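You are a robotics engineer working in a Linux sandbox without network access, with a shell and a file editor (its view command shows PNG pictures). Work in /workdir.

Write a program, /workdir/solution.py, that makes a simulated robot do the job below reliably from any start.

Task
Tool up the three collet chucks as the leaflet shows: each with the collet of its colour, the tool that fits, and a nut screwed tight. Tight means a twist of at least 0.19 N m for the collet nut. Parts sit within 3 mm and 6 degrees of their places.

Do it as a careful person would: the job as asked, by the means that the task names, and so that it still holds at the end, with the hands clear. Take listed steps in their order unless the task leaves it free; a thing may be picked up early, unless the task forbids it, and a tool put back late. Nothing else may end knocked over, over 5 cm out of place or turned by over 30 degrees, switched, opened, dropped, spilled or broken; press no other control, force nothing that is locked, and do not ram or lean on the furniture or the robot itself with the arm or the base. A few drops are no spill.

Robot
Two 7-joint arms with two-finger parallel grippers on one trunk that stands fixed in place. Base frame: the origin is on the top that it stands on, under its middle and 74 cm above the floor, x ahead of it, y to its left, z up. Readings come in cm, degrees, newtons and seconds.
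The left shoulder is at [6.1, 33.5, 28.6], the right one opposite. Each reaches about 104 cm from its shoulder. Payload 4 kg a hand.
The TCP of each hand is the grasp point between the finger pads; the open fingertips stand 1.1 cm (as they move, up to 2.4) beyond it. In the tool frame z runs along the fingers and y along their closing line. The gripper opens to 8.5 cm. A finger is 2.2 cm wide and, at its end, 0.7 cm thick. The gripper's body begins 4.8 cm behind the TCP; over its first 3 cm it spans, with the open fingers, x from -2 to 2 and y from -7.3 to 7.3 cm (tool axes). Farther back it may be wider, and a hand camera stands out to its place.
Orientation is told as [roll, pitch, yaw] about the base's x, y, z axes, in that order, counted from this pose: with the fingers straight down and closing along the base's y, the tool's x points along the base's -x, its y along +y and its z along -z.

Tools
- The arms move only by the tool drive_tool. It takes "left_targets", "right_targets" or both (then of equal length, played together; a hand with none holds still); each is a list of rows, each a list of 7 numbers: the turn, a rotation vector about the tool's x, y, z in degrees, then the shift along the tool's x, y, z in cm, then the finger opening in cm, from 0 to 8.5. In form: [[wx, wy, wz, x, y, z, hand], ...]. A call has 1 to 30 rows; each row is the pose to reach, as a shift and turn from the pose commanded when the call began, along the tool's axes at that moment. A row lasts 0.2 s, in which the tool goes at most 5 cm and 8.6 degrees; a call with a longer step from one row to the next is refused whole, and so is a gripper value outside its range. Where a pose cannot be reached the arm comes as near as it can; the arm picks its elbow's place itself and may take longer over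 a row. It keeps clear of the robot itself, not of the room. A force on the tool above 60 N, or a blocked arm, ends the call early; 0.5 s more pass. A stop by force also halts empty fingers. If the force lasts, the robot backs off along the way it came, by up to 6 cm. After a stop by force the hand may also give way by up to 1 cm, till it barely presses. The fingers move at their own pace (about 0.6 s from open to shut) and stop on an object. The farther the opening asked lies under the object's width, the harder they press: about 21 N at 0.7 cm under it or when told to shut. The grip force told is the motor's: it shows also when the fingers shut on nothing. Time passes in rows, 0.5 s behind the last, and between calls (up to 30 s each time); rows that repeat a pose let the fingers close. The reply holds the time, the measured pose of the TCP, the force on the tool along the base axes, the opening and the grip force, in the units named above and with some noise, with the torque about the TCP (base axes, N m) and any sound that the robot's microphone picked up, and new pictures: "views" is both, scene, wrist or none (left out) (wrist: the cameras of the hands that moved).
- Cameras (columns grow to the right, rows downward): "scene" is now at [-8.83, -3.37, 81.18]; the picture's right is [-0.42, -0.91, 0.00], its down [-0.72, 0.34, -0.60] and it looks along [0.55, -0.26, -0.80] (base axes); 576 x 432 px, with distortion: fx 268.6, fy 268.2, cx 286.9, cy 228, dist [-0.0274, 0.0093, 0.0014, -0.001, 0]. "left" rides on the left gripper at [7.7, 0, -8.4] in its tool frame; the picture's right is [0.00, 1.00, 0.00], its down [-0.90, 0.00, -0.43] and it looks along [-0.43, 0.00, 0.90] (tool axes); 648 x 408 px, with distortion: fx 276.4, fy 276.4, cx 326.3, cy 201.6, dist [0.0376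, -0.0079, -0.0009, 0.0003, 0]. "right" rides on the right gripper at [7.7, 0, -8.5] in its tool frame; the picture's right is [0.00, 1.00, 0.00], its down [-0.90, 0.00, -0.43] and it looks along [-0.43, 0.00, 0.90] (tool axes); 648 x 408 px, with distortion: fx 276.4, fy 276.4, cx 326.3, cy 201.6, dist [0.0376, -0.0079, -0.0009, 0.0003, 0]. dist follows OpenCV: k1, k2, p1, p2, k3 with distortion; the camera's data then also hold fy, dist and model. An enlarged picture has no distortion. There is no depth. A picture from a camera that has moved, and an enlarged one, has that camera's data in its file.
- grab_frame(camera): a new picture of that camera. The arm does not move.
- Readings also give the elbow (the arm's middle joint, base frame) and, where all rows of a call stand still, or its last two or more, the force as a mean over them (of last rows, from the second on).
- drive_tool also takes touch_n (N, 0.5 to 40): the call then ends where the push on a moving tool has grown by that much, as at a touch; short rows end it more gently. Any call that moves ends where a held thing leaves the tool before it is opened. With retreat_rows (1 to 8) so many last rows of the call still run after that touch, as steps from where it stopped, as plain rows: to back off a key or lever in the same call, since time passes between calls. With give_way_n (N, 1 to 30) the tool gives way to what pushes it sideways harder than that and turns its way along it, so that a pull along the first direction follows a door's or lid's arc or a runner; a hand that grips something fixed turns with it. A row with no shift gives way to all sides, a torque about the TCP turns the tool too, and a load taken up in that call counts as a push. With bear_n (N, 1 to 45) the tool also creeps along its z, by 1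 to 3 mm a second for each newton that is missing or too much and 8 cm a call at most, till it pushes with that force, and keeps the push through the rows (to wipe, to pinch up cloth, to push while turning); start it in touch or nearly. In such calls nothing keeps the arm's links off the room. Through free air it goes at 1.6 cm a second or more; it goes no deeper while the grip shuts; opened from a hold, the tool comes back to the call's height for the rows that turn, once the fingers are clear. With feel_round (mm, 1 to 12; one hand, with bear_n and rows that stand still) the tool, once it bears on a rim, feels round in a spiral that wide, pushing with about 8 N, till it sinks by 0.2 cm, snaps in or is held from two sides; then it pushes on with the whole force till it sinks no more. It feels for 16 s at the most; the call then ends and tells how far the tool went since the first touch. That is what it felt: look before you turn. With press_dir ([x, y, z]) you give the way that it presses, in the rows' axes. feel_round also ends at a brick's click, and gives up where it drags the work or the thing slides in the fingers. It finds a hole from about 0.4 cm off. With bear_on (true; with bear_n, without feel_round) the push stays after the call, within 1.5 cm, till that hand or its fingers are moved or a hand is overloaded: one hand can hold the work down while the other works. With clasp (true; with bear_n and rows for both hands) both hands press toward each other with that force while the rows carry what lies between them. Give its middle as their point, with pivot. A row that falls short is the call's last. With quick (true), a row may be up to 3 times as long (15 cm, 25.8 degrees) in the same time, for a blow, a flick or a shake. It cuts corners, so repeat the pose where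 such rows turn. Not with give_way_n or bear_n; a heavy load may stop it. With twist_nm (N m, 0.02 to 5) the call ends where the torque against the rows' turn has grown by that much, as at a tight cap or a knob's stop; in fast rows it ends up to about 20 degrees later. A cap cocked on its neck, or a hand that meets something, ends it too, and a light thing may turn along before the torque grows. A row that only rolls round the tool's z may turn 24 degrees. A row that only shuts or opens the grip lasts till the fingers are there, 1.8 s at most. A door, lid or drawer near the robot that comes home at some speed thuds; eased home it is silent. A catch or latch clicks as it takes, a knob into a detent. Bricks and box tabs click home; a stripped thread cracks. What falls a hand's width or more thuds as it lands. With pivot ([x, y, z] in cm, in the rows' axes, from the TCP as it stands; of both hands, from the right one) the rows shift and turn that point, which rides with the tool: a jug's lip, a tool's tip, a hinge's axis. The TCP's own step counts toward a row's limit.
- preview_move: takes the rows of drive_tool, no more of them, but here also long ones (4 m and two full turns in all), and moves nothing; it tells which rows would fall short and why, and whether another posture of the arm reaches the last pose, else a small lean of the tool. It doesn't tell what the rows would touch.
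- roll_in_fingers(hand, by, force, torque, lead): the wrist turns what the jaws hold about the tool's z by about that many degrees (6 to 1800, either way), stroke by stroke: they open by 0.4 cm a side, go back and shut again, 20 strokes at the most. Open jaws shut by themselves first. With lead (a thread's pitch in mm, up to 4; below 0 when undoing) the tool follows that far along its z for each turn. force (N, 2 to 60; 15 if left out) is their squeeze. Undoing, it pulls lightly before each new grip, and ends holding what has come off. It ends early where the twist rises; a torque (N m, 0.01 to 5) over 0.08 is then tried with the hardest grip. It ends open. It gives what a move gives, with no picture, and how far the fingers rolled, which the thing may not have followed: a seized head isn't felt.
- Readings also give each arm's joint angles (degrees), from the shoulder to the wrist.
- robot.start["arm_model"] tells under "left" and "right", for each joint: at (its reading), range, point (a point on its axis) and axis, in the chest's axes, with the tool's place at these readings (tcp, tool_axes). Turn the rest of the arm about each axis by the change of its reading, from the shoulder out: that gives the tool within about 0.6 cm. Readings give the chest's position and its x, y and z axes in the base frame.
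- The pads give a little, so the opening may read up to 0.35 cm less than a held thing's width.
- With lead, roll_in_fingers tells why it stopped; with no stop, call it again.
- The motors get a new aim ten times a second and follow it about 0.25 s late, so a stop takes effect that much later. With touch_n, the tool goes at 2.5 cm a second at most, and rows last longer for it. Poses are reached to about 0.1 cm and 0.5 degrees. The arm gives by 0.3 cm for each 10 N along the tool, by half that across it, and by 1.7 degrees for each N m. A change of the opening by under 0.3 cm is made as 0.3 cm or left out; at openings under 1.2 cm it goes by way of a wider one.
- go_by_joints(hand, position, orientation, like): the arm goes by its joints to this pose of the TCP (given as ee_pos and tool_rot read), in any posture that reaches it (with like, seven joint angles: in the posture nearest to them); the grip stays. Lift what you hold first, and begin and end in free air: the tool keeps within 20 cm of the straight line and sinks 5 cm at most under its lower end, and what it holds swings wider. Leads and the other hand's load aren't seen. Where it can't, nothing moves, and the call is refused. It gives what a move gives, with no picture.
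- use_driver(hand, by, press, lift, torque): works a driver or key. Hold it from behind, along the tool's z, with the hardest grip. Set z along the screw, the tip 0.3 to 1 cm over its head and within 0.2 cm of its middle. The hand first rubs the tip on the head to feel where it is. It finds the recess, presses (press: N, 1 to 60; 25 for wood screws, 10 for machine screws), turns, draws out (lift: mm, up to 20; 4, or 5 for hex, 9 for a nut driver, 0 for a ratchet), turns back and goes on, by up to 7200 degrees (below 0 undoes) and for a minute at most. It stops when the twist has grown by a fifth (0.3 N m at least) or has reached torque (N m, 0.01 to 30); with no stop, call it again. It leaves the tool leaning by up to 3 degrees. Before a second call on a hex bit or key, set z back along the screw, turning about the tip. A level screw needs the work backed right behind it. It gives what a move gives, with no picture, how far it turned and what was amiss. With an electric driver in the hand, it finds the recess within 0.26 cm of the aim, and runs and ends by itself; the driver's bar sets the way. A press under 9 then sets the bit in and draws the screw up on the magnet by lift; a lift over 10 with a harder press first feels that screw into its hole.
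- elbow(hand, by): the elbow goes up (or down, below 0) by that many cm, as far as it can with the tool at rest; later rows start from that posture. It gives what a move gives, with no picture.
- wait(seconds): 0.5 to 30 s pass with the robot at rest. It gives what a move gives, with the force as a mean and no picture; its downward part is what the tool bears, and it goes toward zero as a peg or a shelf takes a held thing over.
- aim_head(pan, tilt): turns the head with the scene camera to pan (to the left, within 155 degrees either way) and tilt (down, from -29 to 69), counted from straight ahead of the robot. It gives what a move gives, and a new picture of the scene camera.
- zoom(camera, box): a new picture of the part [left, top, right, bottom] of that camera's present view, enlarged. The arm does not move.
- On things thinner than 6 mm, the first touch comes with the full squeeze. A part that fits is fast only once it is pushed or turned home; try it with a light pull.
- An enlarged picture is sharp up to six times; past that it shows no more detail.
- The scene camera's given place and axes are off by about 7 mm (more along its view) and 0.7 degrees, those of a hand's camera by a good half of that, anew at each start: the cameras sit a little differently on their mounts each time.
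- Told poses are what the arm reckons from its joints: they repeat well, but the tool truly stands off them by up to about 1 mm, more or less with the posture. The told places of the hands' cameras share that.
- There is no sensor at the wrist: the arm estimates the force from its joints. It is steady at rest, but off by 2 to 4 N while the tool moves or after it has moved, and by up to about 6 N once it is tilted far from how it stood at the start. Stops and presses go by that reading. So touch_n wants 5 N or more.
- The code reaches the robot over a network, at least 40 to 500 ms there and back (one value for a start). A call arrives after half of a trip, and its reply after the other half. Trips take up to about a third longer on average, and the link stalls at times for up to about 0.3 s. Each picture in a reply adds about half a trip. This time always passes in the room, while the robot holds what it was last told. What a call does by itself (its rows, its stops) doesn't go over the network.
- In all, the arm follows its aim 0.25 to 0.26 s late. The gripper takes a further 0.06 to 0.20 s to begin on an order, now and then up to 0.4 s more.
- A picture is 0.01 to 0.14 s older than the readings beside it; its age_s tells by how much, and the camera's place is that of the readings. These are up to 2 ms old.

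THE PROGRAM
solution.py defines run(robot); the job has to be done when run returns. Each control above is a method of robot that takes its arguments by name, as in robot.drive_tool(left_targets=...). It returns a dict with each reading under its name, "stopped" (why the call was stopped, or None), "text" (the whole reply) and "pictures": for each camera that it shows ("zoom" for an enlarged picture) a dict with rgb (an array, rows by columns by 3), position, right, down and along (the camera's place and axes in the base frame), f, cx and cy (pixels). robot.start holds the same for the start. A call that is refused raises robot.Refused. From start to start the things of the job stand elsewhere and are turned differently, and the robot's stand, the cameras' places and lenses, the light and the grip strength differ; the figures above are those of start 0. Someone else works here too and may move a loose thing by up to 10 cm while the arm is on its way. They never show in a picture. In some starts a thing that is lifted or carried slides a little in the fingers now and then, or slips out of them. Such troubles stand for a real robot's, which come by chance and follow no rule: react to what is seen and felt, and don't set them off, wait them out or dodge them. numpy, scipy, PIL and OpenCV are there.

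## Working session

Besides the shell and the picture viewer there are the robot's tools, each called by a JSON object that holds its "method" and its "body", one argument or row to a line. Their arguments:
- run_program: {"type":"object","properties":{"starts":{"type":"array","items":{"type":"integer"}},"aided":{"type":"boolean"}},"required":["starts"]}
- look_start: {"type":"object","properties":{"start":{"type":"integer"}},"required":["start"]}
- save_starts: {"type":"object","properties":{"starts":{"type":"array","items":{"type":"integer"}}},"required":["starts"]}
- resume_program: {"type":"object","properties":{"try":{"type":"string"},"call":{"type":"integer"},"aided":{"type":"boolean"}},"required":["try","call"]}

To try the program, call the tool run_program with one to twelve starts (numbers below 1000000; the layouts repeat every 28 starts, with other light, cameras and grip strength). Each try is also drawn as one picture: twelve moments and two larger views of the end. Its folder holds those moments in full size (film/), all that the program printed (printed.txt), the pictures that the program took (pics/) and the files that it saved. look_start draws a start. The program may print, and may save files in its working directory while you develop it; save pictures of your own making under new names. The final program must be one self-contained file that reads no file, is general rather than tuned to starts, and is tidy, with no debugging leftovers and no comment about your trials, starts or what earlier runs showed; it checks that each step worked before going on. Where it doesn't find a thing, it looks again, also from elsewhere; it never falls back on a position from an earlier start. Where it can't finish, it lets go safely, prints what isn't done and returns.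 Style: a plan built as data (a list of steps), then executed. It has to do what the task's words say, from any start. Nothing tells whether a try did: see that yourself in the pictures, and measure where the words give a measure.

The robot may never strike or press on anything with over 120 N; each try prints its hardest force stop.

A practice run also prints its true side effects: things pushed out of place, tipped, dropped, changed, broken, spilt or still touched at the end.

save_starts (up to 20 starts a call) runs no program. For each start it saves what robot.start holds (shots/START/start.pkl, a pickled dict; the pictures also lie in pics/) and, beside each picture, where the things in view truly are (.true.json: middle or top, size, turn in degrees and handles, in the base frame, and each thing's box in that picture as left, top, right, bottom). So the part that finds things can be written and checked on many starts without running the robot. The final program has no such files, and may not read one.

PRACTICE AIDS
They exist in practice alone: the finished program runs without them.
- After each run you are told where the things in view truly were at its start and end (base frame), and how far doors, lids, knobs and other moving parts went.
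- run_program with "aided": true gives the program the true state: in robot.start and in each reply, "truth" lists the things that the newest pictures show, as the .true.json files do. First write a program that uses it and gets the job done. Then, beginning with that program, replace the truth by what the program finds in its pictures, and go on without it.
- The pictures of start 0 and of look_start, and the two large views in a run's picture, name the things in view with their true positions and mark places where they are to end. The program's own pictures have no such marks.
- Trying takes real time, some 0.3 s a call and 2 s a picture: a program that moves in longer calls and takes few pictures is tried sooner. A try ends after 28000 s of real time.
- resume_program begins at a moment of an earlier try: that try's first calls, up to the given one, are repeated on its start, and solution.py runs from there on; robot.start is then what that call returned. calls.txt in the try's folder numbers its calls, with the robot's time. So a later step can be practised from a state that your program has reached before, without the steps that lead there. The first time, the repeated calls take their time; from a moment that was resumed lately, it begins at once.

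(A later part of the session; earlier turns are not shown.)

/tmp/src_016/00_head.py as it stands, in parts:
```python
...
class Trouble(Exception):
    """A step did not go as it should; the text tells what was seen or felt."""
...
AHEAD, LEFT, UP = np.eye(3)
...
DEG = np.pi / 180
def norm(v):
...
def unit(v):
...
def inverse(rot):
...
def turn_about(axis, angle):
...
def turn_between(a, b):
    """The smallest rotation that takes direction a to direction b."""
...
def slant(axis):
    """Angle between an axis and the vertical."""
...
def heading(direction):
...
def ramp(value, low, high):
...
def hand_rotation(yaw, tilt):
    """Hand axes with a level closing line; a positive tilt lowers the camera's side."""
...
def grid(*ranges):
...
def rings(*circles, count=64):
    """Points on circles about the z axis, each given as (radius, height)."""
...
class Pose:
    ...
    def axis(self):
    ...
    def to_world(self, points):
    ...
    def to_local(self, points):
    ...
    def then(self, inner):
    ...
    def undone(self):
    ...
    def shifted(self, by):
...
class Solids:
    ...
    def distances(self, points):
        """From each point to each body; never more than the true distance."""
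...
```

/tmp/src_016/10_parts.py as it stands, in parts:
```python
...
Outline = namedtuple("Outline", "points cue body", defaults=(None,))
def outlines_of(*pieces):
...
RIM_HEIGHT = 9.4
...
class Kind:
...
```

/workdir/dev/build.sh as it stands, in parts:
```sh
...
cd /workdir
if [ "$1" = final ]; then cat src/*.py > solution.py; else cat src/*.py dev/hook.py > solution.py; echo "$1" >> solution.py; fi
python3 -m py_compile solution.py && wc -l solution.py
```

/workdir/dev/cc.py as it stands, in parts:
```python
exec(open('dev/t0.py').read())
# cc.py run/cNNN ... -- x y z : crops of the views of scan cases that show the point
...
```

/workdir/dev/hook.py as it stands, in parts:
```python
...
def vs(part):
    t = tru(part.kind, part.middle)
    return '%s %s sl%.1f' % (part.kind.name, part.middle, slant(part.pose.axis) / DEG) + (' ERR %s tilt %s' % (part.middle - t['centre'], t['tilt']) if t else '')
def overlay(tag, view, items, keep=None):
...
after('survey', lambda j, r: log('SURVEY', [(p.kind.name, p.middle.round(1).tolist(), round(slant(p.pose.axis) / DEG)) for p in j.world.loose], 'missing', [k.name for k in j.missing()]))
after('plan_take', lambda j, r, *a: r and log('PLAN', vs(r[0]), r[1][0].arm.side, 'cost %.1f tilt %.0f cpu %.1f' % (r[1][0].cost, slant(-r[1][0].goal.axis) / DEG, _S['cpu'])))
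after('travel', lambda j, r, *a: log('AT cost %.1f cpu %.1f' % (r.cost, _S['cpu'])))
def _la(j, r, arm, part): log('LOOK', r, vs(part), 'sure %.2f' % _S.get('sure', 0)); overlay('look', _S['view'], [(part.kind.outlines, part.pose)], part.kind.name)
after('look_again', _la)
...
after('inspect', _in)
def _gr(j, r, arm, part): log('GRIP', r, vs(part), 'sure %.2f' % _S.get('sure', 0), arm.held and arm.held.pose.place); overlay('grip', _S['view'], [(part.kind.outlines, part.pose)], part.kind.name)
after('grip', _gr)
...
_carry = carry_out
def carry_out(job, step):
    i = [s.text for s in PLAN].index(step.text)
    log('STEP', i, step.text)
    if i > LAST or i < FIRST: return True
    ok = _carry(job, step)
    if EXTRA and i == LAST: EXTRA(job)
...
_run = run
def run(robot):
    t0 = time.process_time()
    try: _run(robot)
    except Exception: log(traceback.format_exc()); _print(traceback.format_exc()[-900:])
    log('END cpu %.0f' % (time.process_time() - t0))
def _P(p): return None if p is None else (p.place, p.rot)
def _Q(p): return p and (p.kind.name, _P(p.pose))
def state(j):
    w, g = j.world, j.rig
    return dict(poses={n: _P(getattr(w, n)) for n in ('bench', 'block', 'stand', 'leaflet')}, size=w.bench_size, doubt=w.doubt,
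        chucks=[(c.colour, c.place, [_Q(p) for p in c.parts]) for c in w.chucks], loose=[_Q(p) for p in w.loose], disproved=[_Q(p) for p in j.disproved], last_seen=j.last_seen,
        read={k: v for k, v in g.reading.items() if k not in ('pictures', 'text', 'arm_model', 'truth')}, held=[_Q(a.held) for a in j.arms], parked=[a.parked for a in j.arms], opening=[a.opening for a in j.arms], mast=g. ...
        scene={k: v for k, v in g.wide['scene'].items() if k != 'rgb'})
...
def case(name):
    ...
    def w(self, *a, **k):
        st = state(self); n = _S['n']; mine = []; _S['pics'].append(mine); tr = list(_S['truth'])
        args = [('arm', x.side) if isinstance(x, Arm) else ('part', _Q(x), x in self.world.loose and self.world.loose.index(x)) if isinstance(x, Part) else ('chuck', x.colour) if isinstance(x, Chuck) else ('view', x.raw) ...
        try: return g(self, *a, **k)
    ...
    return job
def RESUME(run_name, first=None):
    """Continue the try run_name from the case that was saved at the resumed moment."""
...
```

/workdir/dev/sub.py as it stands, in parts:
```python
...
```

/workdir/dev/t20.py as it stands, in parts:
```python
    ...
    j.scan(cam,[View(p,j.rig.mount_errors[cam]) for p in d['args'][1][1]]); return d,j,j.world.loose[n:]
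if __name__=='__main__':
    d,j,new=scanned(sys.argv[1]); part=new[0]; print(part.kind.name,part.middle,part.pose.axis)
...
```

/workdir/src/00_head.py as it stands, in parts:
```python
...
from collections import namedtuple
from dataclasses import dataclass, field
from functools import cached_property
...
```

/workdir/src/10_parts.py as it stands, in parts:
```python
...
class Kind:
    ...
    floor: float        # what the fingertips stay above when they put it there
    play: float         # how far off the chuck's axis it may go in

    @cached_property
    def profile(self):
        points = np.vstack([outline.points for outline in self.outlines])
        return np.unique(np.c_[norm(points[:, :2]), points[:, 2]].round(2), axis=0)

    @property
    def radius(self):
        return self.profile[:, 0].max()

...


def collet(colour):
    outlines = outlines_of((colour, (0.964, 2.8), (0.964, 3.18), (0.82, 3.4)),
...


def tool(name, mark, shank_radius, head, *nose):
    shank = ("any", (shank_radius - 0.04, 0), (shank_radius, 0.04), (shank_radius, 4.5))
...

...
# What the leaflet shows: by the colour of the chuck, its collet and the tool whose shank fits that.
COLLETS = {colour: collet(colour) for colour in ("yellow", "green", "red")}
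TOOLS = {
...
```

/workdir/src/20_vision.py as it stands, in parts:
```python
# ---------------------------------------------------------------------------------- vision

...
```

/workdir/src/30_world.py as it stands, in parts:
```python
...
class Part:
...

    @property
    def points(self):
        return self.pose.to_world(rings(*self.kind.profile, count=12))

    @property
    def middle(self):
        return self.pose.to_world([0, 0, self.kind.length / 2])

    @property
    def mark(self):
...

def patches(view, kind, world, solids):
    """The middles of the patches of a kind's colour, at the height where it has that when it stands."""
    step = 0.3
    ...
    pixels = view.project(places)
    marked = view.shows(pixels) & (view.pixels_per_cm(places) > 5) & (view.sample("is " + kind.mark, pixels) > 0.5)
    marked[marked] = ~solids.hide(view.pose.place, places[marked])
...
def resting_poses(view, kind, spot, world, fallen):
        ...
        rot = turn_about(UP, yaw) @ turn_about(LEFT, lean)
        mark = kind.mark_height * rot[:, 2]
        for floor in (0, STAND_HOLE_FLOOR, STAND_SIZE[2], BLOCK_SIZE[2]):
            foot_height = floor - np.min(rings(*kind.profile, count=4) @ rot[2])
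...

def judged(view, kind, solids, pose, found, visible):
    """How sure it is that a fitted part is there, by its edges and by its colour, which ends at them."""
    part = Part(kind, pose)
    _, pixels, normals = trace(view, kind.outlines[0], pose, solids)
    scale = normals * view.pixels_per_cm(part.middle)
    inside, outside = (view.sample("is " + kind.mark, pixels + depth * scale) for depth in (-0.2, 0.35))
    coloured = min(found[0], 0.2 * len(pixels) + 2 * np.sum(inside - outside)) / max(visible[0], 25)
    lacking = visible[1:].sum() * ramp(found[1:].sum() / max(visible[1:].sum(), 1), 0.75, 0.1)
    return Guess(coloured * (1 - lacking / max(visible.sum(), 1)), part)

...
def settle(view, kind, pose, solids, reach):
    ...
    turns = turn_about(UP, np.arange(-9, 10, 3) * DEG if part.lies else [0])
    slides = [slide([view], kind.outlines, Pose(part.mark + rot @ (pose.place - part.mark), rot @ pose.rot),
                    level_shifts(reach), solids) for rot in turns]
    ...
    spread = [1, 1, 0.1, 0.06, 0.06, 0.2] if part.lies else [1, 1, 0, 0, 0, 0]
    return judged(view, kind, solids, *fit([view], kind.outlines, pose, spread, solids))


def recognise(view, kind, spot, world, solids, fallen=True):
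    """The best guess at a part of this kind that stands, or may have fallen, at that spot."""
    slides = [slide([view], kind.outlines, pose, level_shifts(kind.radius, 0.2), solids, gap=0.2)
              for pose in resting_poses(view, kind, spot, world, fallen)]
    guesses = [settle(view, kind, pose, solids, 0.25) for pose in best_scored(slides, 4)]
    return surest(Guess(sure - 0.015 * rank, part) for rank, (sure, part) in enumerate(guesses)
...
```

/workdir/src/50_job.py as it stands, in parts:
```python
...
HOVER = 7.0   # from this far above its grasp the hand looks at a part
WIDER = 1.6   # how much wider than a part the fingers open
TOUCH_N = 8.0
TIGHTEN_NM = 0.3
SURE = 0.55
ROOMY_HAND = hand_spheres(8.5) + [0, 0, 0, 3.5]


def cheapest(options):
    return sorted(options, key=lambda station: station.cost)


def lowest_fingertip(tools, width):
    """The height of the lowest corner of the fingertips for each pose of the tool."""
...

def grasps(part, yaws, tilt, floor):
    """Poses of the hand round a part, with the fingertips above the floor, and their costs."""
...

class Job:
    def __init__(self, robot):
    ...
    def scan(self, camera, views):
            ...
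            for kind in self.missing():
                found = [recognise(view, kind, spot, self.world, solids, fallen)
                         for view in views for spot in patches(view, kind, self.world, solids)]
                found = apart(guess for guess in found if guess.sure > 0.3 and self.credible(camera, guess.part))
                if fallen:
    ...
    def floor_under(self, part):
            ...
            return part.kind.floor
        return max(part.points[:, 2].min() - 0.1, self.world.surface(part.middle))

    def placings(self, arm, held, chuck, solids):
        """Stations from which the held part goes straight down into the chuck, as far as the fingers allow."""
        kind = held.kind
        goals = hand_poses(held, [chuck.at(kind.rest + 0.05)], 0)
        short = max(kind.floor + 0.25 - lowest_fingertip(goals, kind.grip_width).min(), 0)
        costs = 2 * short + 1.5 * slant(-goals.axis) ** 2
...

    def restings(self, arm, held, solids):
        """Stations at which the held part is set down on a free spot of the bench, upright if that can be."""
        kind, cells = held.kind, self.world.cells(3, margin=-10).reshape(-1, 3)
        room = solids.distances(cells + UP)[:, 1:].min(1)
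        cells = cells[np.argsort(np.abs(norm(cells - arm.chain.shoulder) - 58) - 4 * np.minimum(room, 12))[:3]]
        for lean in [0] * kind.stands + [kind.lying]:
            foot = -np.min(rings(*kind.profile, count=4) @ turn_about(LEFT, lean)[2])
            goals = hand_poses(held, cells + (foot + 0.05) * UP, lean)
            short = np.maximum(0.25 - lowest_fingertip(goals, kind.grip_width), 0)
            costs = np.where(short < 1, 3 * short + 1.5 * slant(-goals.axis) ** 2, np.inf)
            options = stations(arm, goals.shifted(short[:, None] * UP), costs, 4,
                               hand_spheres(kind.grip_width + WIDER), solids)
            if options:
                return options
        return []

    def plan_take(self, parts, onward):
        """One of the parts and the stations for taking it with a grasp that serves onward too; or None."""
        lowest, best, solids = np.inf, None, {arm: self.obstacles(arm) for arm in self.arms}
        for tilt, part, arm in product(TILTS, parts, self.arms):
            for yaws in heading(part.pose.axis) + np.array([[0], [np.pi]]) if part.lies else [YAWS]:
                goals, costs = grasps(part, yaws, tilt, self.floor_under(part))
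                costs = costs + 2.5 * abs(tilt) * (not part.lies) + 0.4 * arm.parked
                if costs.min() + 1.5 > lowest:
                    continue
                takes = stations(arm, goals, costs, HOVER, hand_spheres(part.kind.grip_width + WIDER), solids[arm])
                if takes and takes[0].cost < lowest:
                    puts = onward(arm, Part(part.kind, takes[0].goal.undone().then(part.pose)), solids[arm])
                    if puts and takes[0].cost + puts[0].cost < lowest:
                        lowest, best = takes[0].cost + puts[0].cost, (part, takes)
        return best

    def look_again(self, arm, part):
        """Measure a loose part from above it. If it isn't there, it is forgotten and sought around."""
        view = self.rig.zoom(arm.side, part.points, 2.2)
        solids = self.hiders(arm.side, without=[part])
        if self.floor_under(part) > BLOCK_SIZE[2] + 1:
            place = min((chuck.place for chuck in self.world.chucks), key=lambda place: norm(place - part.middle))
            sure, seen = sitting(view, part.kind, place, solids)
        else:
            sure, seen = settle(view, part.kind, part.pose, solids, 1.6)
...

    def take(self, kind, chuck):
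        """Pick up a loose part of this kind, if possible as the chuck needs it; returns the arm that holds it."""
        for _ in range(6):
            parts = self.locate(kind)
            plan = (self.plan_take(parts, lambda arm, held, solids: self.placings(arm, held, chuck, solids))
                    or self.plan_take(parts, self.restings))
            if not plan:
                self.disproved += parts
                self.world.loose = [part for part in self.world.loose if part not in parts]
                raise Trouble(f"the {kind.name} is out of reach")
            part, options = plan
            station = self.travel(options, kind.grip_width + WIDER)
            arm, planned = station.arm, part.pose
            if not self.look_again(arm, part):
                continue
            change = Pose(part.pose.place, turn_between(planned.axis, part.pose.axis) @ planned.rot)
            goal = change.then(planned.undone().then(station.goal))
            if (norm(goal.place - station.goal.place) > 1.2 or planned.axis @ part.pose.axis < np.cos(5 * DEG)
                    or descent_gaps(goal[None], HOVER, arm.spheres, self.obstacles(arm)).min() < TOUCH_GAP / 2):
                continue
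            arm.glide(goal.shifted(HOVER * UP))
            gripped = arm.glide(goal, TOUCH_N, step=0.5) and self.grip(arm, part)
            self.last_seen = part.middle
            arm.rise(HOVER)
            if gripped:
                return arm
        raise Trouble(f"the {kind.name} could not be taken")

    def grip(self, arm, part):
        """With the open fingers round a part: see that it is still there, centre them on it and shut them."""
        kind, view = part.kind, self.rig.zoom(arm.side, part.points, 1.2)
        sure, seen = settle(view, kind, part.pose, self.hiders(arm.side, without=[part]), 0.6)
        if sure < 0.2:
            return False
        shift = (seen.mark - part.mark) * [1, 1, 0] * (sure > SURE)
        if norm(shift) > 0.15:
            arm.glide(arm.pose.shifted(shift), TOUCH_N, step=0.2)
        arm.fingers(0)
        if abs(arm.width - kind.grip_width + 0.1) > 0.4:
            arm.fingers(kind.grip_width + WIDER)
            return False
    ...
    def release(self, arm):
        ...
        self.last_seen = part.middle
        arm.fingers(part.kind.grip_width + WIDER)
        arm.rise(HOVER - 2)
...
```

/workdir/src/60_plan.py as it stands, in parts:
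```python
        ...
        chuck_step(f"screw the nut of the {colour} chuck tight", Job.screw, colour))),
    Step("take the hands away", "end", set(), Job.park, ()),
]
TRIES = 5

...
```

View /tmp/m.png

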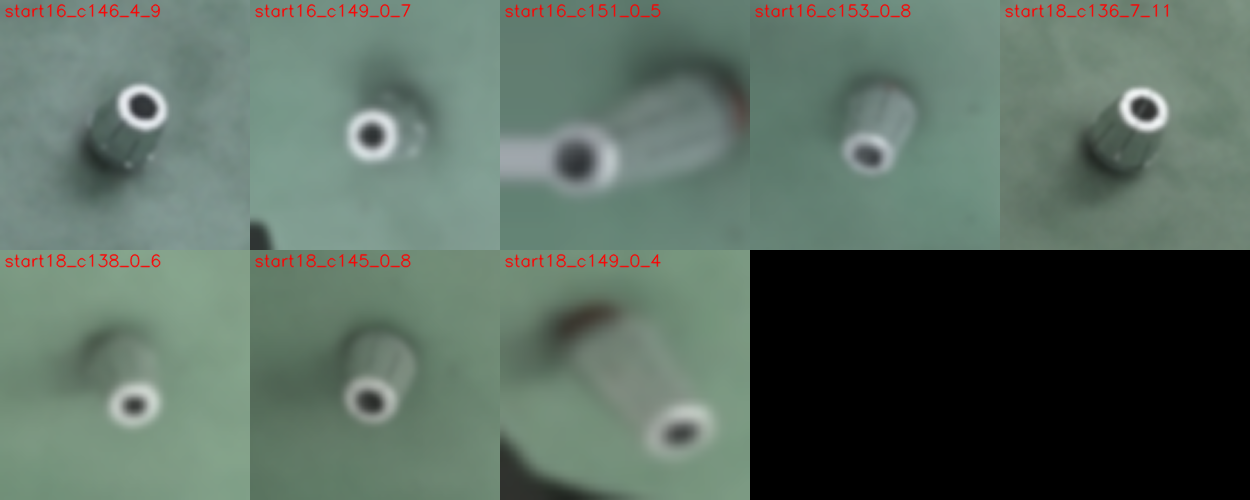

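```bash
cd /workdir; python3 - <<'EOF'
exec(open('dev/sub.py').read())
sub(H,'from dataclasses import dataclass, field','from dataclasses import dataclass, field, replace')
sub(PA,'''    play: float         # how far off the chuck's axis it may go in
''','''    play: float         # how far off the chuck's axis it may go in
    upturned: object = None  # the same kind with another mark, if the usual one is hidden when it is upside down
''')
between(PA,'def collet(','def tool(','''def collet(colour, bore_radius):
    cap = (colour, (0.964, 2.8), (0.964, 3.18), (0.82, 3.4))
    cone = ("any", (0.89, 0), (1.255, 2.55), (1.255, 2.74), (0.964, 2.8))
    kind = Kind(f"{colour} collet", colour, 3.1, outlines_of(cap, cone), stands=True, lying=82 * DEG,
                grip_height=2.6, grip_width=2.5, bite=0.8, rest=7.2, floor=RIM_HEIGHT, play=0.15)
    foot = outlines_of(("bright", (0.88, 0)), ("black", (bore_radius, 0)), cone, cap)
    return replace(kind, upturned=replace(kind, mark="pale", mark_height=0.0, outlines=foot))


''')
sub(PA,'COLLETS = {colour: collet(colour) for colour in ("yellow", "green", "red")}','COLLETS = {"yellow": collet("yellow", 0.32), "green": collet("green", 0.42), "red": collet("red", 0.52)}')
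sub(W,'''    @property
    def mark(self):
        return self.pose.to_world([0, 0, self.kind.mark_height])
''','''    @property
    def look(self):
        """Its kind as that shows in this attitude."""
        return self.pose.axis[2] < -0.95 and self.kind.upturned or self.kind

    @property
    def mark(self):
        return self.pose.to_world([0, 0, self.look.mark_height])
''')
sub(W,'''def patches(view, kind, world, solids):
    """The middles of the patches of a kind's colour, at the height where it has that when it stands."""''','''def patches(view, kind, colour, world, solids):
    """The middles of the patches of a colour that may belong to a part, at the height of its mark when it stands."""''')
sub(W,'view.sample("is " + kind.mark, pixels) > 0.5)','view.sample("is " + colour, pixels) > 0.5)')
sub(W,'''        mark = kind.mark_height * rot[:, 2]
        for floor in''','''        mark = Part(kind, Pose(np.zeros(3), rot)).mark
        for floor in''')
sub(W,'''def judged(view''','''def propped_poses(view, kind, spot, world):
    """The ways in which a part may lean on an edge of the stand or the block, if its mark is seen at that spot."""
    along = np.arange(0, kind.length + 0.1, 0.25)
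    radii = np.interp(along, *kind.profile[np.argsort(kind.profile[:, 1])].T[::-1])
    yaw, lean = grid(np.arange(0, 360, 15) * DEG, np.arange(30, 151, 7.5) * DEG).T
    rot = turn_about(UP, yaw) @ turn_about(LEFT, lean)
    underside = np.c_[radii, 0 * along, along - kind.mark_height] @ inverse(rot)
    poses = {}
    for height in np.arange(0.5, BLOCK_SIZE[2] + 2, 0.2):
        mark = view.at_height(spot, height)
        surface = world.surface(mark + underside)
        gap = height + underside[..., 2] - surface
        touching = gap < 0.25
        first, last = np.argmax(touching, 1), len(along) - 1 - np.argmax(touching[:, ::-1], 1)
        steps = np.any(touching & (surface > 0), 1) & np.any(touching & (surface == 0), 1)
        for i in np.flatnonzero(steps & (gap.min(1) > -0.2) & (first < 0.7 * len(along)) & (last > 0.4 * len(along))):
            poses[i] = Pose(mark - kind.mark_height * rot[i, :, 2], rot[i])
    return list(poses.values())


def judged(view''')
sub(W,'''    _, pixels, normals = trace(view, kind.outlines[0], pose, solids)''','''    _, pixels, normals = trace(view, part.look.outlines[0], pose, solids)''')
sub(W,'view.sample("is " + kind.mark, pixels + depth * scale)','view.sample("is " + part.look.mark, pixels + depth * scale)')
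sub(W,'''    slides = [slide([view], kind.outlines, Pose(part.mark + rot''','''    outlines = part.look.outlines
    slides = [slide([view], outlines, Pose(part.mark + rot''')
sub(W,'''*fit([view], kind.outlines, pose, spread, solids))


def recognise''','''*fit([view], outlines, pose, spread, solids))


def recognise''')
sub(W,'''    slides = [slide([view], kind.outlines, pose, level_shifts(kind.radius, 0.2), solids, gap=0.2)
              for pose in resting_poses(view, kind, spot, world, fallen)]
''','''    poses = [*resting_poses(view, kind, spot, world, fallen), *(propped_poses(view, kind, spot, world) if fallen else [])]
    slides = [slide([view], Part(kind, pose).look.outlines, pose, level_shifts(kind.radius, 0.2), solids, gap=0.2)
              for pose in poses]
''')
sub(J,'''                found = [recognise(view, kind, spot, self.world, solids, fallen)
                         for view in views for spot in patches(view, kind, self.world, solids)]
''','''                colours = [kind.mark] + ([kind.upturned.mark] if fallen and kind.upturned else [])
                found = [recognise(view, kind, spot, self.world, solids, fallen)
                         for view, colour in product(views, colours)
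                         for spot in patches(view, kind, colour, self.world, solids)]
''')
s=open('dev/hook.py').read().replace("[(part.kind.outlines, part.pose)]","[(part.look.outlines, part.pose)]"); open('dev/hook.py','w').write(s)
EOF
cat dev/t1.py | head -20; cat > dev/t21.py <<'EOF'
exec(open('dev/t0.py').read())
import time
def err(d,p):
    t=tru(d,p.kind,p.middle); return '%s %s sl%.0f'%(p.kind.name,p.middle.round(1),slant(p.pose.axis)/DEG)+(' ERR %s tilt %s'%((p.middle-t['centre']).round(2),t['tilt']) if t else '')
def scancase(c,kinds=None):
    d=case(glob.glob('runs/'+c+'_scan.pkl')[0]); j=d['job']; cam=d['args'][0][1]; S=j.hiders(cam); views=[View(p,j.rig.mount_errors[cam]) for p in d['args'][1][1]]
    for kind in j.missing():
        t0=time.time(); sp=[(v,s) for v in views for col in [kind.mark]+['pale']*bool(kind.upturned) for s in patches(v,kind,col,j.world,S)]
        found=apart(g for g in [recognise(v,kind,s,j.world,S) for v,s in sp] if g.sure>0.25)
        print(c,cam,kind.name,len(sp),'%.1fs'%(time.time()-t0),['%.2f %s'%(g.sure,err(d,g.part)) for g in found[:3]])
def lookcase(c):
    d=case(glob.glob('runs/'+c+'_look_again.pkl')[0]); j=d['job']; side=d['args'][0][1]; part=j.world.loose[d['args'][1][2]]
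    v=View(d['pics'][0][1],j.rig.mount_errors[side]); S=j.hiders(side,without=[part]); t0=time.time()
    g=recognise(v,part.kind,part.mark,j.world,S); print(c,'%.2f'%g.sure,g.part and err(d,g.part),len(propped_poses(v,part.kind,part.mark,j.world)),'%.1fs'%(time.time()-t0))
if __name__=='__main__':
    for c in ('016_start16/c146','016_start16/c149','016_start16/c153','016_start18/c136','016_start18/c138','016_start18/c145','016_start21/c296'): scancase(c)
    for c in ('016_start21/c302','016_start21/c305'): lookcase(c)
EOF
python3 dev/t21.py
```

```text
import glob,pickle,json,time,sys
for f in sorted(glob.glob('src/*.py')): exec(compile(open(f).read(),f,'exec'))
np.set_printoptions(precision=2,suppress=True,linewidth=160)
L=lambda f: pickle.load(open(f,'rb'))
NONE=Solids([BENCH_TOP])
def draw(view,outlines,pose,im=None,col=(0,0,255),solids=NONE):
    if im is None: im=np.ascontiguousarray(view.rgb[...,::-1].astype(np.uint8))
    for o in outlines:
        for p in trace(view,o,pose,solids)[1]: cv2.circle(im,tuple(int(x*16) for x in p),10,col,-1,cv2.LINE_AA,4)
    return im
016_start16/c146 scene red collet 45 9.3s ['1.00 red collet [ 20.9 -26.3   1.7] sl180 ERR [ 0.21 -0.15  0.  ] tilt 180', '0.70 red collet [ 64.1 -10.7   1.7] sl180 ERR [43.45 15.38  0.  ] tilt 180', '0.55 red collet [47.9 38.2  1.7] sl180 ERR [27.2  64.25  0.  ] tilt 180']
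016_start16/c149 right red collet 8 2.1s ['1.00 red collet [ 20.9 -26.1   1.7] sl180 ERR [0.2  0.02 0.  ] tilt 180', '0.31 red collet [ 32.7 -10.    1.7] sl180 ERR [11.97 16.07  0.  ] tilt 180']
016_start16/c153 right red collet 5 1.2s ['1.00 red collet [ 20.8 -26.1   1.7] sl180 ERR [ 0.07 -0.02  0.  ] tilt 180', '0.54 red collet [14.1 -0.6  1.1] sl80 ERR [-6.64 25.5  -0.63] tilt 180']
016_start18/c136 scene green collet 24 4.9s ['1.00 green collet [ 25.2 -27.6   1.7] sl180 ERR [-28.53 -20.64  -4.4 ] tilt 83', '0.45 green collet [64.6 42.6  1.7] sl180 ERR [10.95 49.57 -4.4 ] tilt 83', '0.39 green collet [ 2.8 38.5  1.7] sl180 ERR [-50.95  45.49  -4.4 ] tilt 83']
016_start18/c136 scene red collet 24 5.0s ['1.00 red collet [ 25.2 -27.6   1.7] sl180 ERR [-0.03 -0.14  0.  ] tilt 180', '0.40 red collet [ 2.8 38.5  1.7] sl180 ERR [-22.43  65.99   0.  ] tilt 180', '0.40 red collet [64.7 42.6  1.7] sl180 ERR [39.48 70.07  0.  ] tilt 180']
016_start18/c138 right green collet 4 1.0s ['1.00 green collet [ 25.1 -27.5   1.7] sl180 ERR [-28.56 -20.48  -4.4 ] tilt 83']
016_start18/c138 right red collet 4 1.0s ['1.00 red collet [ 25.1 -27.5   1.7] sl180 ERR [-0.07  0.01  0.  ] tilt 180']
016_start18/c145 right red collet 3 0.9s ['1.00 red collet [ 25.2 -27.5   1.7] sl180 ERR [ 0.05 -0.02  0.  ] tilt 180']
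016_start21/c296 left grinding point 1 0.2s ['0.83 grinding point [28.1 -6.   2.4] sl85 ERR [ 0.17 -0.22  0.02] tilt 82']
016_start21/c296 left deburring brush 1 0.2s ['0.84 deburring brush [38.7 -5.8  2.1] sl114 ERR [-0.15 -0.05  0.08] tilt 112']
016_start21/c302 0.94 deburring brush [38.9 -5.6  2. ] sl112 ERR [0.03 0.05 0.03] tilt 112 9 0.2s
016_start21/c305 0.95 deburring brush [38.9 -5.7  2. ] sl113 ERR [ 0.01  0.04 -0.04] tilt 112 8 0.2s
```

```bash
cd /workdir; a=$(python3 dev/cc.py 016_start16/c146 -- 64.1 -10.7 3.4); cp $a /tmp/a1.png; a=$(python3 dev/cc.py 016_start16/c146 -- 47.9 38.2 3.4); cp $a /tmp/a2.png; a=$(python3 dev/cc.py 016_start16/c153 -- 14.1 -0.6 1.1); cp $a /tmp/a3.png;  a=$(python3 dev/cc.py 016_start18/c136 -- 64.6 42.6 3.4); cp $a /tmp/a4.png; a=$(python3 dev/cc.py 016_start18/c136 -- 2.8 38.5 3.4); cp $a /tmp/a5.png; python3 dev/mont.py /tmp/m.png 5 250 /tmp/a[1-5].png
```

```text
(no output)
```

View /tmp/m.png

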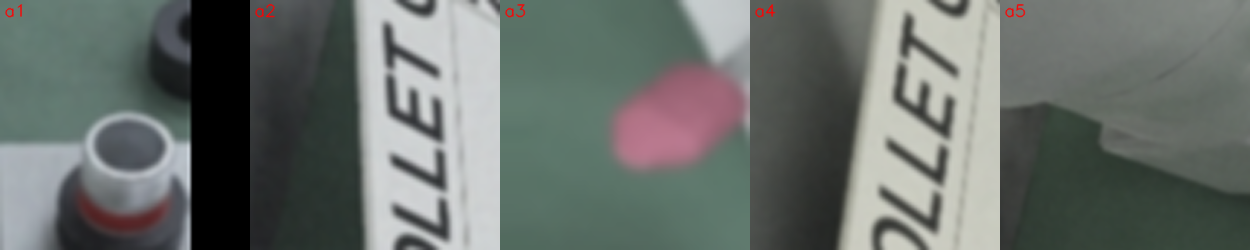

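```bash
cd /workdir; python3 - <<'EOF'
exec(open('dev/t21.py').read().split("if __name__")[0])
out=[]
for f in sorted(glob.glob('runs/016_*/c*_look_again.pkl')+glob.glob('runs/016_*/c*_grip.pkl')):
    d=L(f); a=d['args'][1][1]
    if 'collet' not in a[0]: continue
    part=_Qq(a); side=d['args'][0][1]; v=View(d['pics'][0][1],d['state']['errs'][side])
    c=unit(v.pose.place-part.pose.place)@part.pose.axis
    if c<-0.3:
        im=draw(v,[Outline(rings((r,0)),'any') for r in (0.88,part.kind.upturned.outlines[1].points[0,0])],settle(v,part.kind,part.pose,NONE,0.6).part.pose)
        o='/tmp/%s_%s.png'%(a[0][:3],f[14:21].replace('/','_')); cv2.imwrite(o,crop(v,im,part.pose.place,2.2)); out.append(o)
os.system('python3 dev/mont.py /tmp/m.png 5 250 '+' '.join(out[:10]))
EOF
```

```text
Traceback (most recent call last):
  File "/workdir/dev/mont.py", line 10, in <module>
    H=max(i.shape[0] for i in ims)
ValueError: max() iterable argument is empty
```

View /tmp/m.png

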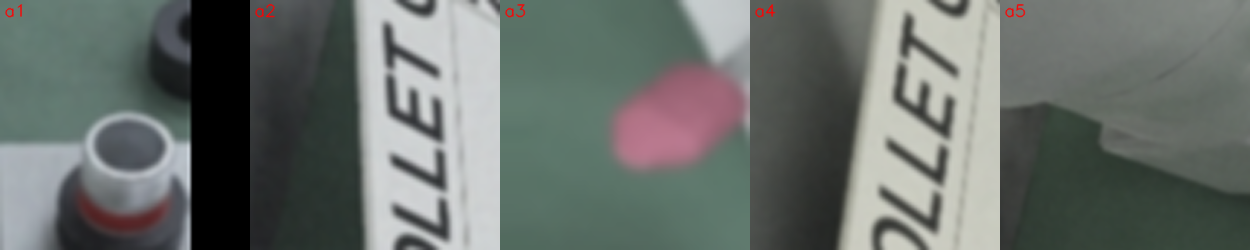

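```bash
cd /workdir; python3 - <<'EOF'
exec(open('dev/t21.py').read().split("if __name__")[0])
res={}
for f in sorted(glob.glob('runs/016_*/c0*_look_again.pkl')):
    d=L(f); a=d['args'][1][1]
    if 'collet' not in a[0]: continue
    part=_Qq(a); side=d['args'][0][1]; v=View(d['pics'][0][1],d['state']['errs'][side])
    if part.lies: continue
    g=settle(v,part.kind,part.pose,NONE,1.6)
    if g.sure<0.8: continue
    rs=np.arange(0.2,0.8,0.01); prof=np.array([np.median(v.sample(part.kind.mark,v.project(g.part.pose.to_world(rings((r,3.4)))))) for r in rs])
    res.setdefault(a[0],[]).append(round(rs[np.argmax(np.gradient(prof))],2))
print(res)
EOF
```

```text
{'yellow collet': [np.float64(0.31), np.float64(0.31), np.float64(0.3), np.float64(0.29), np.float64(0.3), np.float64(0.31), np.float64(0.31), np.float64(0.31), np.float64(0.3), np.float64(0.3)], 'green collet': [np.float64(0.4), np.float64(0.41), np.float64(0.4), np.float64(0.4), np.float64(0.41), np.float64(0.4)], 'red collet': [np.float64(0.5), np.float64(0.51)]}
```

```bash
cd /workdir; python3 - <<'EOF'
exec(open('dev/sub.py').read())
sub(PA,'collet("yellow", 0.32), "green": collet("green", 0.42), "red": collet("red", 0.52)','collet("yellow", 0.3), "green": collet("green", 0.4), "red": collet("red", 0.5)')
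sub(PA,'''    @property
    def radius(self):''','''    @cached_property
    def fine_profile(self):
        heights = np.linspace(0, self.length, int(self.length / 0.25))
        return np.c_[np.interp(heights, *self.profile[np.argsort(self.profile[:, 1])].T[::-1]), heights]

    @property
    def radius(self):''')
sub(W,'''    along = np.arange(0, kind.length + 0.1, 0.25)
    radii = np.interp(along, *kind.profile[np.argsort(kind.profile[:, 1])].T[::-1])
''','''    radii, along = kind.fine_profile.T
''')
sub(W,'''    return Guess(coloured * (1 - lacking''','''    if part.look is not kind:  # Pale rings are common; the foot of a collet is one with a bore of the right size.
        coloured *= ramp(found[1] / max(visible[1], 15), 0.2, 0.8)
    return Guess(coloured * (1 - lacking''')
between(J,'def grasps(','class Job','''def reaching(points, rot, width, bite, floor):
    """Poses of the hand whose fingertips reach past the points by bite, or stop at the floor, and how far short."""
    tools = Pose(points + (bite - fingertip(width)) * rot[..., 2], rot)
    short = np.maximum(floor - lowest_fingertip(tools, width), 0)
    return tools.shifted(short[:, None] * UP), short


def grasps(part, yaws, tilt, floor):
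    """Poses of the hand round a part, with the fingertips above the floor, and their costs."""
    kind, tip = part.kind, fingertip(part.kind.grip_width)
    tools, short = reaching(part.grip, hand_rotation(yaws, tilt), kind.grip_width, kind.bite, floor + 0.25)
    if part.lies:
        along = np.arange(-3, 3, 0.05)[:, None] * part.pose.axis
        x, _, z = tools[0].to_local(part.grip + along).T
        on_pad = (np.abs(x) < 1.1) & (z < tip) & (z > tip - 2.5)
        if on_pad.sum() < 12:
            return tools, short + np.inf
        tools = tools.shifted(-along[on_pad].mean(0))
    return tools, 2 * tilt ** 2 + 3 * short


def pinches(part, world):
    """Rough grips from any side and anywhere along a part, by their widths: the hand's poses and their costs."""
    points = part.pose.to_world(rings(*part.kind.fine_profile, count=16))
    by_width = {}
    for askew in YAWS:
        level = Pose(part.middle, hand_rotation(heading(part.pose.axis) + askew, 0))
        x, y, z = level.to_local(points).T
        for aside in np.linspace(x.min() + 0.1, x.max() - 0.1, 9):
            between = np.abs(x - aside) < 1.1
            middle = level.to_world([aside, (y[between].min() + y[between].max()) / 2, z[between].mean()])
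            cost = 4 * abs(np.sin(2 * askew)) + 3 * abs(aside) / np.ptp(x)
            by_width.setdefault(np.ceil(np.ptp(y[between]) * 5) / 5, []).extend(
                [*middle, heading(part.pose.axis) + askew, tilt, cost + 3 * abs(tilt)] for tilt in TILTS[:9])
    for width, rows in by_width.items():
        middles, (yaws, tilts, costs) = np.array(rows)[:, :3], np.array(rows)[:, 3:].T
        tools, short = reaching(middles, hand_rotation(yaws, tilts), width, 1.0, world.surface(middles) + 0.17)
        yield width, tools, np.where(short < 0.85, costs + short, np.inf)


def tilts_for(held, lean):
    """The tilts of the hand at which a held part's axis has that slant."""
    swing = np.arctan2(held.pose.axis[0], -held.pose.axis[2])
    return sorted({lean - swing, -lean - swing})


''')
sub(W,'''    @property
    def lies(self):''','''    @property
    def grip(self):
        return self.pose.to_world([0, 0, self.kind.grip_height])

    @property
    def lies(self):''')
sub(J,'''ROOMY_HAND = hand_spheres(8.5) + [0, 0, 0, 3.5]
''','''ROOMY_HAND = hand_spheres(8.5) + [0, 0, 0, 3.5]

# A way to pick up a part. A rough grip is good only for carrying it to a free spot.
Pick = namedtuple("Pick", "part stations opening rough")
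''')
sub(J,'self.world.surface(part.middle))\n\n    def placings','self.world.surface(part.grip))\n\n    def placings')
between(J,'        goals = hand_poses(held, [chuck','        short = max(','''        rot = hand_rotation(YAWS, tilts_for(held, 0))
        goals = Pose(chuck.at(kind.rest + 0.05) - rot @ held.pose.place, rot)
''')
between(J,'    def restings','    def look_again','''    def restings(self, arm, held, solids):
        """Stations at which the held part is set down on a free spot of the bench, upright if that can be."""
        kind, cells = held.kind, self.world.cells(3, margin=-10).reshape(-1, 3)
        width = arm.width if arm.held else kind.grip_width
        room = solids.distances(cells + UP)[:, 1:].min(1)
        cells = cells[np.argsort(np.abs(norm(cells - arm.chain.shoulder) - 58) - 4 * np.minimum(room, 12))[:3]]
        leans = [0] * kind.stands + [kind.lying]
        for tilts in [tilts_for(held, lean) for lean in leans] if abs(held.pose.axis[1]) < 0.1 else [[0]]:
            cell, yaw, tilt = grid(range(len(cells)), YAWS, tilts).T
            rot = hand_rotation(yaw, tilt)
            places = cells[cell.astype(int)] - rot @ held.middle * [1, 1, 0]
            goals = Pose(places + (0.05 - np.min(rot[:, 2] @ held.points.T, 1))[:, None] * UP, rot)
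            short = np.maximum(0.25 - lowest_fingertip(goals, width), 0)
            costs = np.where(short < 1, 3 * short + 1.5 * slant(-goals.axis) ** 2, np.inf)
            options = stations(arm, goals.shifted(short[:, None] * UP), costs, 4, hand_spheres(wider(width)), solids)
            if options:
                return options
        return []

    def plan_pick(self, parts, onward):
        """The best way to pick up one of the parts with a grasp that serves onward too; or None."""
        lowest, best, solids = np.inf, None, {arm: self.obstacles(arm) for arm in self.arms}
        for tilt, part, arm in product(TILTS, parts, self.arms):
            for yaws in heading(part.pose.axis) + np.array([[0], [np.pi]]) if part.lies else [YAWS]:
                goals, costs = grasps(part, yaws, tilt, self.floor_under(part))
                costs = costs + 2.5 * abs(tilt) * (not part.lies) + 0.4 * arm.parked
                if costs.min() + 1.5 > lowest:
                    continue
                opening = wider(part.kind.grip_width)
                takes = stations(arm, goals, costs, HOVER, hand_spheres(opening), solids[arm])
                if takes and takes[0].cost < lowest:
                    puts = onward(arm, Part(part.kind, takes[0].goal.undone().then(part.pose)), solids[arm])
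                    if puts and takes[0].cost + puts[0].cost < lowest:
                        lowest, best = takes[0].cost + puts[0].cost, Pick(part, takes, opening, rough=False)
        return best

    def plan_pinch(self, parts):
        """The best way to pick up one of the parts with whatever grip there is room for; or None."""
        picks = []
        for part, arm in product(parts, self.arms):
            solids = self.obstacles(arm)
            for width, goals, costs in pinches(part, self.world):
                opening = wider(width, 0.8)
                picks.append(Pick(part, stations(arm, goals, costs, HOVER, hand_spheres(opening), solids), opening, True))
        return min((pick for pick in picks if pick.stations), key=lambda pick: pick.stations[0].cost, default=None)

''')
between(J,'    def take(','    # -------------------------------------------------------------------','''    def take(self, kind, chuck):
        """Pick up a loose part of this kind as the chuck needs it, if need be after moving it; returns the arm."""
        for _ in range(8):
            parts = self.locate(kind)
            direct = self.plan_pick(parts, lambda arm, held, solids: self.placings(arm, held, chuck, solids))
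            pick = direct or self.plan_pick(parts, self.restings) or self.plan_pinch(parts)
            if not pick:
                self.disproved += parts
                self.world.loose = [part for part in self.world.loose if part not in parts]
                raise Trouble(f"the {kind.name} is out of reach")
            arm = self.pick_up(pick)
            if arm and direct:
                return arm
            if arm:
                self.set_down(arm)
        raise Trouble(f"the {kind.name} could not be taken")

    def pick_up(self, pick):
        """Go over the part, look at it, and lift it if the plan still suits; returns the arm, or None."""
        station = self.travel(pick.stations, pick.opening)
        arm, part, planned = station.arm, pick.part, pick.part.pose
        if not self.look_again(arm, part):
            return None
        change = Pose(part.pose.place, turn_between(planned.axis, part.pose.axis) @ planned.rot)
        goal = change.then(planned.undone().then(station.goal))
        if (norm(goal.place - station.goal.place) > 1.2 or planned.axis @ part.pose.axis < np.cos(5 * DEG)
                or descent_gaps(goal[None], HOVER, arm.spheres, self.obstacles(arm)).min() < TOUCH_GAP / 2):
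            return None
        arm.glide(goal.shifted(HOVER * UP))
        gripped = arm.glide(goal, TOUCH_N, step=0.5) and self.grip(arm, pick)
        self.last_seen = part.middle
        arm.rise(HOVER)
        return arm if gripped else None

    def grip(self, arm, pick):
        """With the open fingers round a part: see that it is still there, centre them on it and shut them."""
        part, kind, view = pick.part, pick.part.kind, self.rig.zoom(arm.side, pick.part.points, 1.2)
        sure, seen = settle(view, kind, part.pose, self.hiders(arm.side, without=[part]), 0.6)
        if sure < 0.2:
            return False
        shift = (seen.mark - part.mark) * [1, 1, 0] * (sure > SURE)
        if norm(shift) > 0.15:
            arm.glide(arm.pose.shifted(shift), TOUCH_N, step=0.2)
        arm.fingers(0)
        if arm.width < 0.3 or not pick.rough and abs(arm.width - kind.grip_width + 0.1) > 0.4:
            arm.fingers(pick.opening)
            return False
        held = Part(kind, arm.pose.undone().then(part.pose.shifted(shift)))
        if not pick.rough:  # The fingers have centred it and set it square.
            rot = turn_about(LEFT, np.arctan2(held.pose.axis[0], held.pose.axis[2]))
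            held.pose = Pose(held.grip * [1, 0, 1] - kind.grip_height * rot[:, 2], rot)
        arm.held = held
        self.world.loose.remove(part)
        return True

''')
sub(J,'''def lowest_fingertip(''','''def wider(width, by=1.6):
    """The opening at which the fingers clear a thing of that width."""
    return min(width + by, 8.5)


def lowest_fingertip(''')
sub(J,'WIDER = 1.6   # how much wider than a part the fingers open\n','')
sub(J,'arm.fingers(part.kind.grip_width + WIDER)','arm.fingers(wider(arm.width))')
s=open(J).read()
import re
s=re.sub(r'(\w+)\.grip_width \+ WIDER',r'wider(\1.grip_width)',s); open(J,'w').write(s)
between(P,'TRIES = 5','def carry_out','''PLAN_END = Step("take the hands away", "end", set(), Job.park, ())
TRIES = 4
ROUNDS = 3


''')
sub(P,'''    Step("take the hands away", "end", set(), Job.park, ()),
''','')
between(P,'def run(',None,'''def run(robot):
    """Go through the plan, and again through what is left: by then what was in the way may have been used."""
    job, left = Job(robot), PLAN
    for _ in range(ROUNDS):
        steps, left = left, []
        for step in steps:
            if any(earlier.group in step.needs for earlier in left) or not carry_out(job, step):
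                left.append(step)
    if not carry_out(job, PLAN_END):
        left.append(PLAN_END)
    print("Not done: " + "; ".join(step.text for step in left) if left else "All three chucks are tooled up.")
''')
s=open('dev/hook.py').read()
s=s.replace("after('plan_take',","for _n in ('plan_pick', 'plan_pinch'): after(_n,").replace("r[1][0].arm.side, 'cost","r[1][0].arm.side, 'ROUGH %.1f' % r.opening if r.rough else '', 'cost")
s=s.replace("def _gr(j, r, arm, part): log(","def _gr(j, r, arm, pick): part = pick.part; log(")
s=s.replace("args = [('arm', x.side)","a_ = [x.part if isinstance(x, Pick) else x for x in a]\n        args = [('arm', x.side)").replace("('raw', x) for x in a]","('raw', x) for x in a_]")
s=s.replace("i = [s.text for s in PLAN].index(step.text)","i = [s.text for s in PLAN + [PLAN_END]].index(step.text)")
open('dev/hook.py','w').write(s)
EOF
grep -n "WIDER\|hand_poses" src/*.py; for s in 14 16 18 21; do grep -B3 "out of reach" runs/016_start$s/log.txt | grep SCAN | head -40 | awk '{print $1,$4}' | tr '\n' ' ' | cut -c1-200; echo; done
```

```text
[61 scene [76 right [79 right [82 right 

[518 scene [533 left [538 left [543 left [841 right [931 right [1070 right 

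[78 right [94 right [97 right [100 right 

[228 scene [257 right [262 left [265 left 
```

```bash
cd /workdir; cat > dev/t22.py <<'EOF'
exec(open('dev/t21.py').read().split("if __name__")[0])
def found(run,n):
    f=[f for f in sorted(glob.glob(f'runs/{run}/c*_scan.pkl'),key=lambda f:int(f.split('/c')[1].split('_')[0])) if int(f.split('/c')[1].split('_')[0])<=n][-1]
    d=case(f); j=d['job']; cam=d['args'][0][1]; S=j.hiders(cam); new=[]
    views=[View(p,j.rig.mount_errors[cam]) for k,p in d['pics']]+[View(p,j.rig.mount_errors[cam]) for p in d['args'][1][1]]
    for kind in j.missing():
        g=surest(recognise(v,kind,s,j.world,S) for v in views for s in patches(v,kind,kind.mark,j.world,S))
        if g.sure>SURE: j.world.loose.append(g.part); new.append(g.part)
    return f,d,j,new
if __name__=='__main__':
  for run,n in (('016_start14',76),('016_start16',533),('016_start16',841),('016_start18',94),('016_start21',257)):
    f,d,j,new=found(run,n)
    for part in new:
        if not part.lies: continue
        t0=time.time(); p=j.plan_pinch([part]); print(f[5:],err(d,part),'%.1fs'%(time.time()-t0),p and 'open %.1f cost %.1f tilt %.0f askew %.0f at %s'%(p.opening,p.stations[0].cost,slant(-p.stations[0].goal.axis)/DEG,np.degrees(np.arcsin(abs(p.stations[0].goal.rot[:,1]@part.pose.axis))),part.pose.to_local(p.stations[0].goal.to_world([0,0,fingertip(p.opening)-1])).round(1)))
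        if p:
            arm=p.stations[0].arm; held=Part(part.kind,p.stations[0].goal.undone().then(part.pose)); r=j.restings(arm,held,j.obstacles(arm)); print('   rest',r and (r[0].cost,r[0].goal.place,slant(-r[0].goal.axis)/DEG))
EOF
python3 dev/t22.py
```

```text
016_start14/c075_scan.pkl yellow collet [ 36.6 -24.4   1.2] sl84 ERR [ 0.15 -0.01  0.08] tilt 83 2.5s open 4.4 cost 3.2 tilt 0 askew 84 at [-0.1  0.   1.7]
   rest (np.float64(2.8477788339722294), array([ 11.  , -17.  ,   2.65]), np.float64(0.0))
016_start16/c531_scan.pkl grinding point [23.  -5.6  2.5] sl87 ERR [ 0.22  0.21 -0.1 ] tilt 91 2.5s open 7.8 cost 4.0 tilt 0 askew 87 at [-0.7  0.   3.5]
   rest (np.float64(5.489700086884421), array([ -3.5 , -17.  ,   2.69]), np.float64(0.0))
016_start16/c840_scan.pkl deburring brush [29.6 -6.3  0.6] sl85 ERR [ 0.32 -0.32 -0.07] tilt 86 1.5s open 1.8 cost 6.4 tilt 0 askew 0 at [-0.8 -0.   0.1]
   rest (np.float64(1.1769506338580538), array([ 57.37, -28.75,   2.72]), np.float64(0.6916726302106839))
016_start18/c093_scan.pkl green collet [53.7 -7.   6.2] sl83 ERR [ 0.04 -0.01  0.07] tilt 83 2.3s open 3.0 cost 6.2 tilt 0 askew 0 at [-0.3 -0.   0. ]
   rest (np.float64(1.4453438282750557), array([ 54.34, -28.56,   2.66]), np.float64(0.706104655983246))
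016_start21/c255_scan.pkl grinding point [28.  -5.9  2.4] sl84 ERR [ 0.12 -0.08  0.01] tilt 82 2.5s open 7.8 cost 3.8 tilt 0 askew 84 at [-0.8  0.   3.6]
   rest (np.float64(3.803136469570582), array([31.  , 10.  ,  2.69]), np.float64(0.0))
```

```bash
cd /workdir; python3 - <<'EOF'
exec(open('dev/sub.py').read())
sub(J,'''        cells = cells[np.argsort(np.abs(norm(cells - arm.chain.shoulder) - 58) - 4 * np.minimum(room, 12))[:3]]
''','''        far = np.abs(norm(cells - arm.chain.shoulder) - 58) + 0.6 * norm(cells - self.world.block.place)
        cells = cells[np.argsort(far - 4 * np.minimum(room, 12))[:3]]
''')
s=open('dev/hook.py').read()
s=s[:s.index('def RESUME')]+'''def RESUME(*cases):
    """cases: (run/cNNN, first step, last step[, function]); the one whose readings fit the resumed moment is used."""
    import glob
    def _i2(self, robot):
        global FIRST, LAST
        sts = [pickle.load(open(glob.glob('/workdir/runs/' + c[0] + '*.pkl')[0], 'rb'))['state'] for c in cases]
        k = int(np.argmin([sum(norm(np.subtract(st['read'][s + '_ee_pos'], robot.start[s + '_ee_pos'])) for s in ('left', 'right')) + abs(st['read']['t'] - robot.start['t']) for st in sts]))
        class R: pass
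        r = R(); r.start = pickle.load(open('/workdir/shots/%d/start.pkl' % (int(cases[k][0].split('start')[1].split('/')[0]) % 28), 'rb'))
        _init(self, r); self.rig.robot = robot; _S['job'] = self
        restore(self, sts[k]); FIRST, LAST = cases[k][1:3]; log('RESUMED', cases[k][0])
        if len(cases[k]) > 3: cases[k][3](self)
    Job.__init__ = _i2
'''
s=s.replace("    log('STEP', i, step.text)\n    if i > LAST or i < FIRST: return True","    if i > LAST or i < FIRST: return True\n    log('STEP', i, step.text)")
open('dev/hook.py','w').write(s)
EOF
for c in 14:59 16:146 16:516 18:76 21:226; do s=${c%:*}; n=${c#*:}; echo -n "$s: "; ls runs/016_start$s/c*_scan.pkl | awk -F'/c' -v n=$n '{k=$2+0} k<=n+2 && k>=n-6 {printf "%s ", $2}'; awk -v n=$n '$1<=n && $3=="s" && ($4=="go_by_joints"||$4=="drive_tool"){l=$1} END{print "last move", l}' runs/016_start$s/calls.txt; awk -v n=$n '{k=substr($1,2)+0} k<=n && /STEP/{l=$0} END{print l}' runs/016_start$s/log.txt; done
```

```text
14: 060_scan.pkl last move 48
[37 55s] STEP 5 put the yellow collet into the yellow chuck
16: 146_scan.pkl last move 137
[125 225s] STEP 7 put the red collet into the red chuck
16: 516_scan.pkl last move 507
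[494 1104s] STEP 8 put the grinding point into the yellow chuck
18: 075_scan.pkl 077_scan.pkl last move 76
[50 88s] STEP 6 put the green collet into the green chuck
21: 226_scan.pkl last move 211
[198 378s] STEP 8 put the grinding point into the yellow chuck
```

```bash
cd /workdir; awk '$1<=75 && ($4=="go_by_joints"||$4=="drive_tool"){l=$1} END{print "last move", l}' runs/016_start18/calls.txt; dev/build.sh "RESUME(('016_start14/c060',5,5),('016_start16/c146',7,7),('016_start16/c516',8,8),('016_start18/c075',6,6),('016_start21/c226',8,8)); CAP=250"
```

```text
last move 63
2027 solution.py
```

{"method": "resume_program", "body": {
  "try": "016_start14",
  "call": 48,
  "aided": true
}}

```text
start 14: the program ran to its end; ended at 220 s after 49 calls; force stops 0; side effects: none; picture: runs/018_start14/film.png
truly, at the start (base frame, cm): yellow collet middle [25.2, -25.8, 1.7], turned -164.0 degrees; grinding point middle [30.0, -7.0, 3.9], turned 0.0 degrees; green collet middle [34.0, -23.7, 1.7], turned 101.0 degrees; deburring brush middle [35.5, -7.0, 3.9], turned 0.0 degrees; red collet middle [52.5, -1.7, 1.7], turned 142.0 degrees; edge finder middle [24.5, -7.0, 3.9], turned 0.0 degrees; collet nut middle [88.0, -11.2, 1.0], turned 105.0 degrees; collet nut middle [81.8, 0.2, 1.0], turned 42.0 degrees; collet nut middle [68.4, -23.6, 1.0], turned -45.0 degrees; leaflet middle [61.0, 23.1, 13.3], turned -20.0 degrees
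truly, at the end (base frame, cm): yellow collet middle [48.5, -10.0, 8.9], turned 35.0 degrees; grinding point middle [30.0, -7.0, 3.9], turned 0.0 degrees; green collet middle [34.0, -23.7, 1.7], turned 101.0 degrees; deburring brush middle [35.5, -7.0, 3.9], turned 0.0 degrees; red collet middle [52.5, -1.7, 1.7], turned 142.0 degrees; edge finder middle [24.5, -7.0, 3.9], turned 0.0 degrees; collet nut middle [88.0, -11.2, 1.0], turned 105.0 degrees; collet nut middle [81.8, 0.2, 1.0], turned 42.0 degrees; collet nut middle [68.4, -23.6, 1.0], turned -45.0 degrees; leaflet middle [61.0, 23.1, 13.3], turned -20.0 degrees
All three chucks are tooled up.
```

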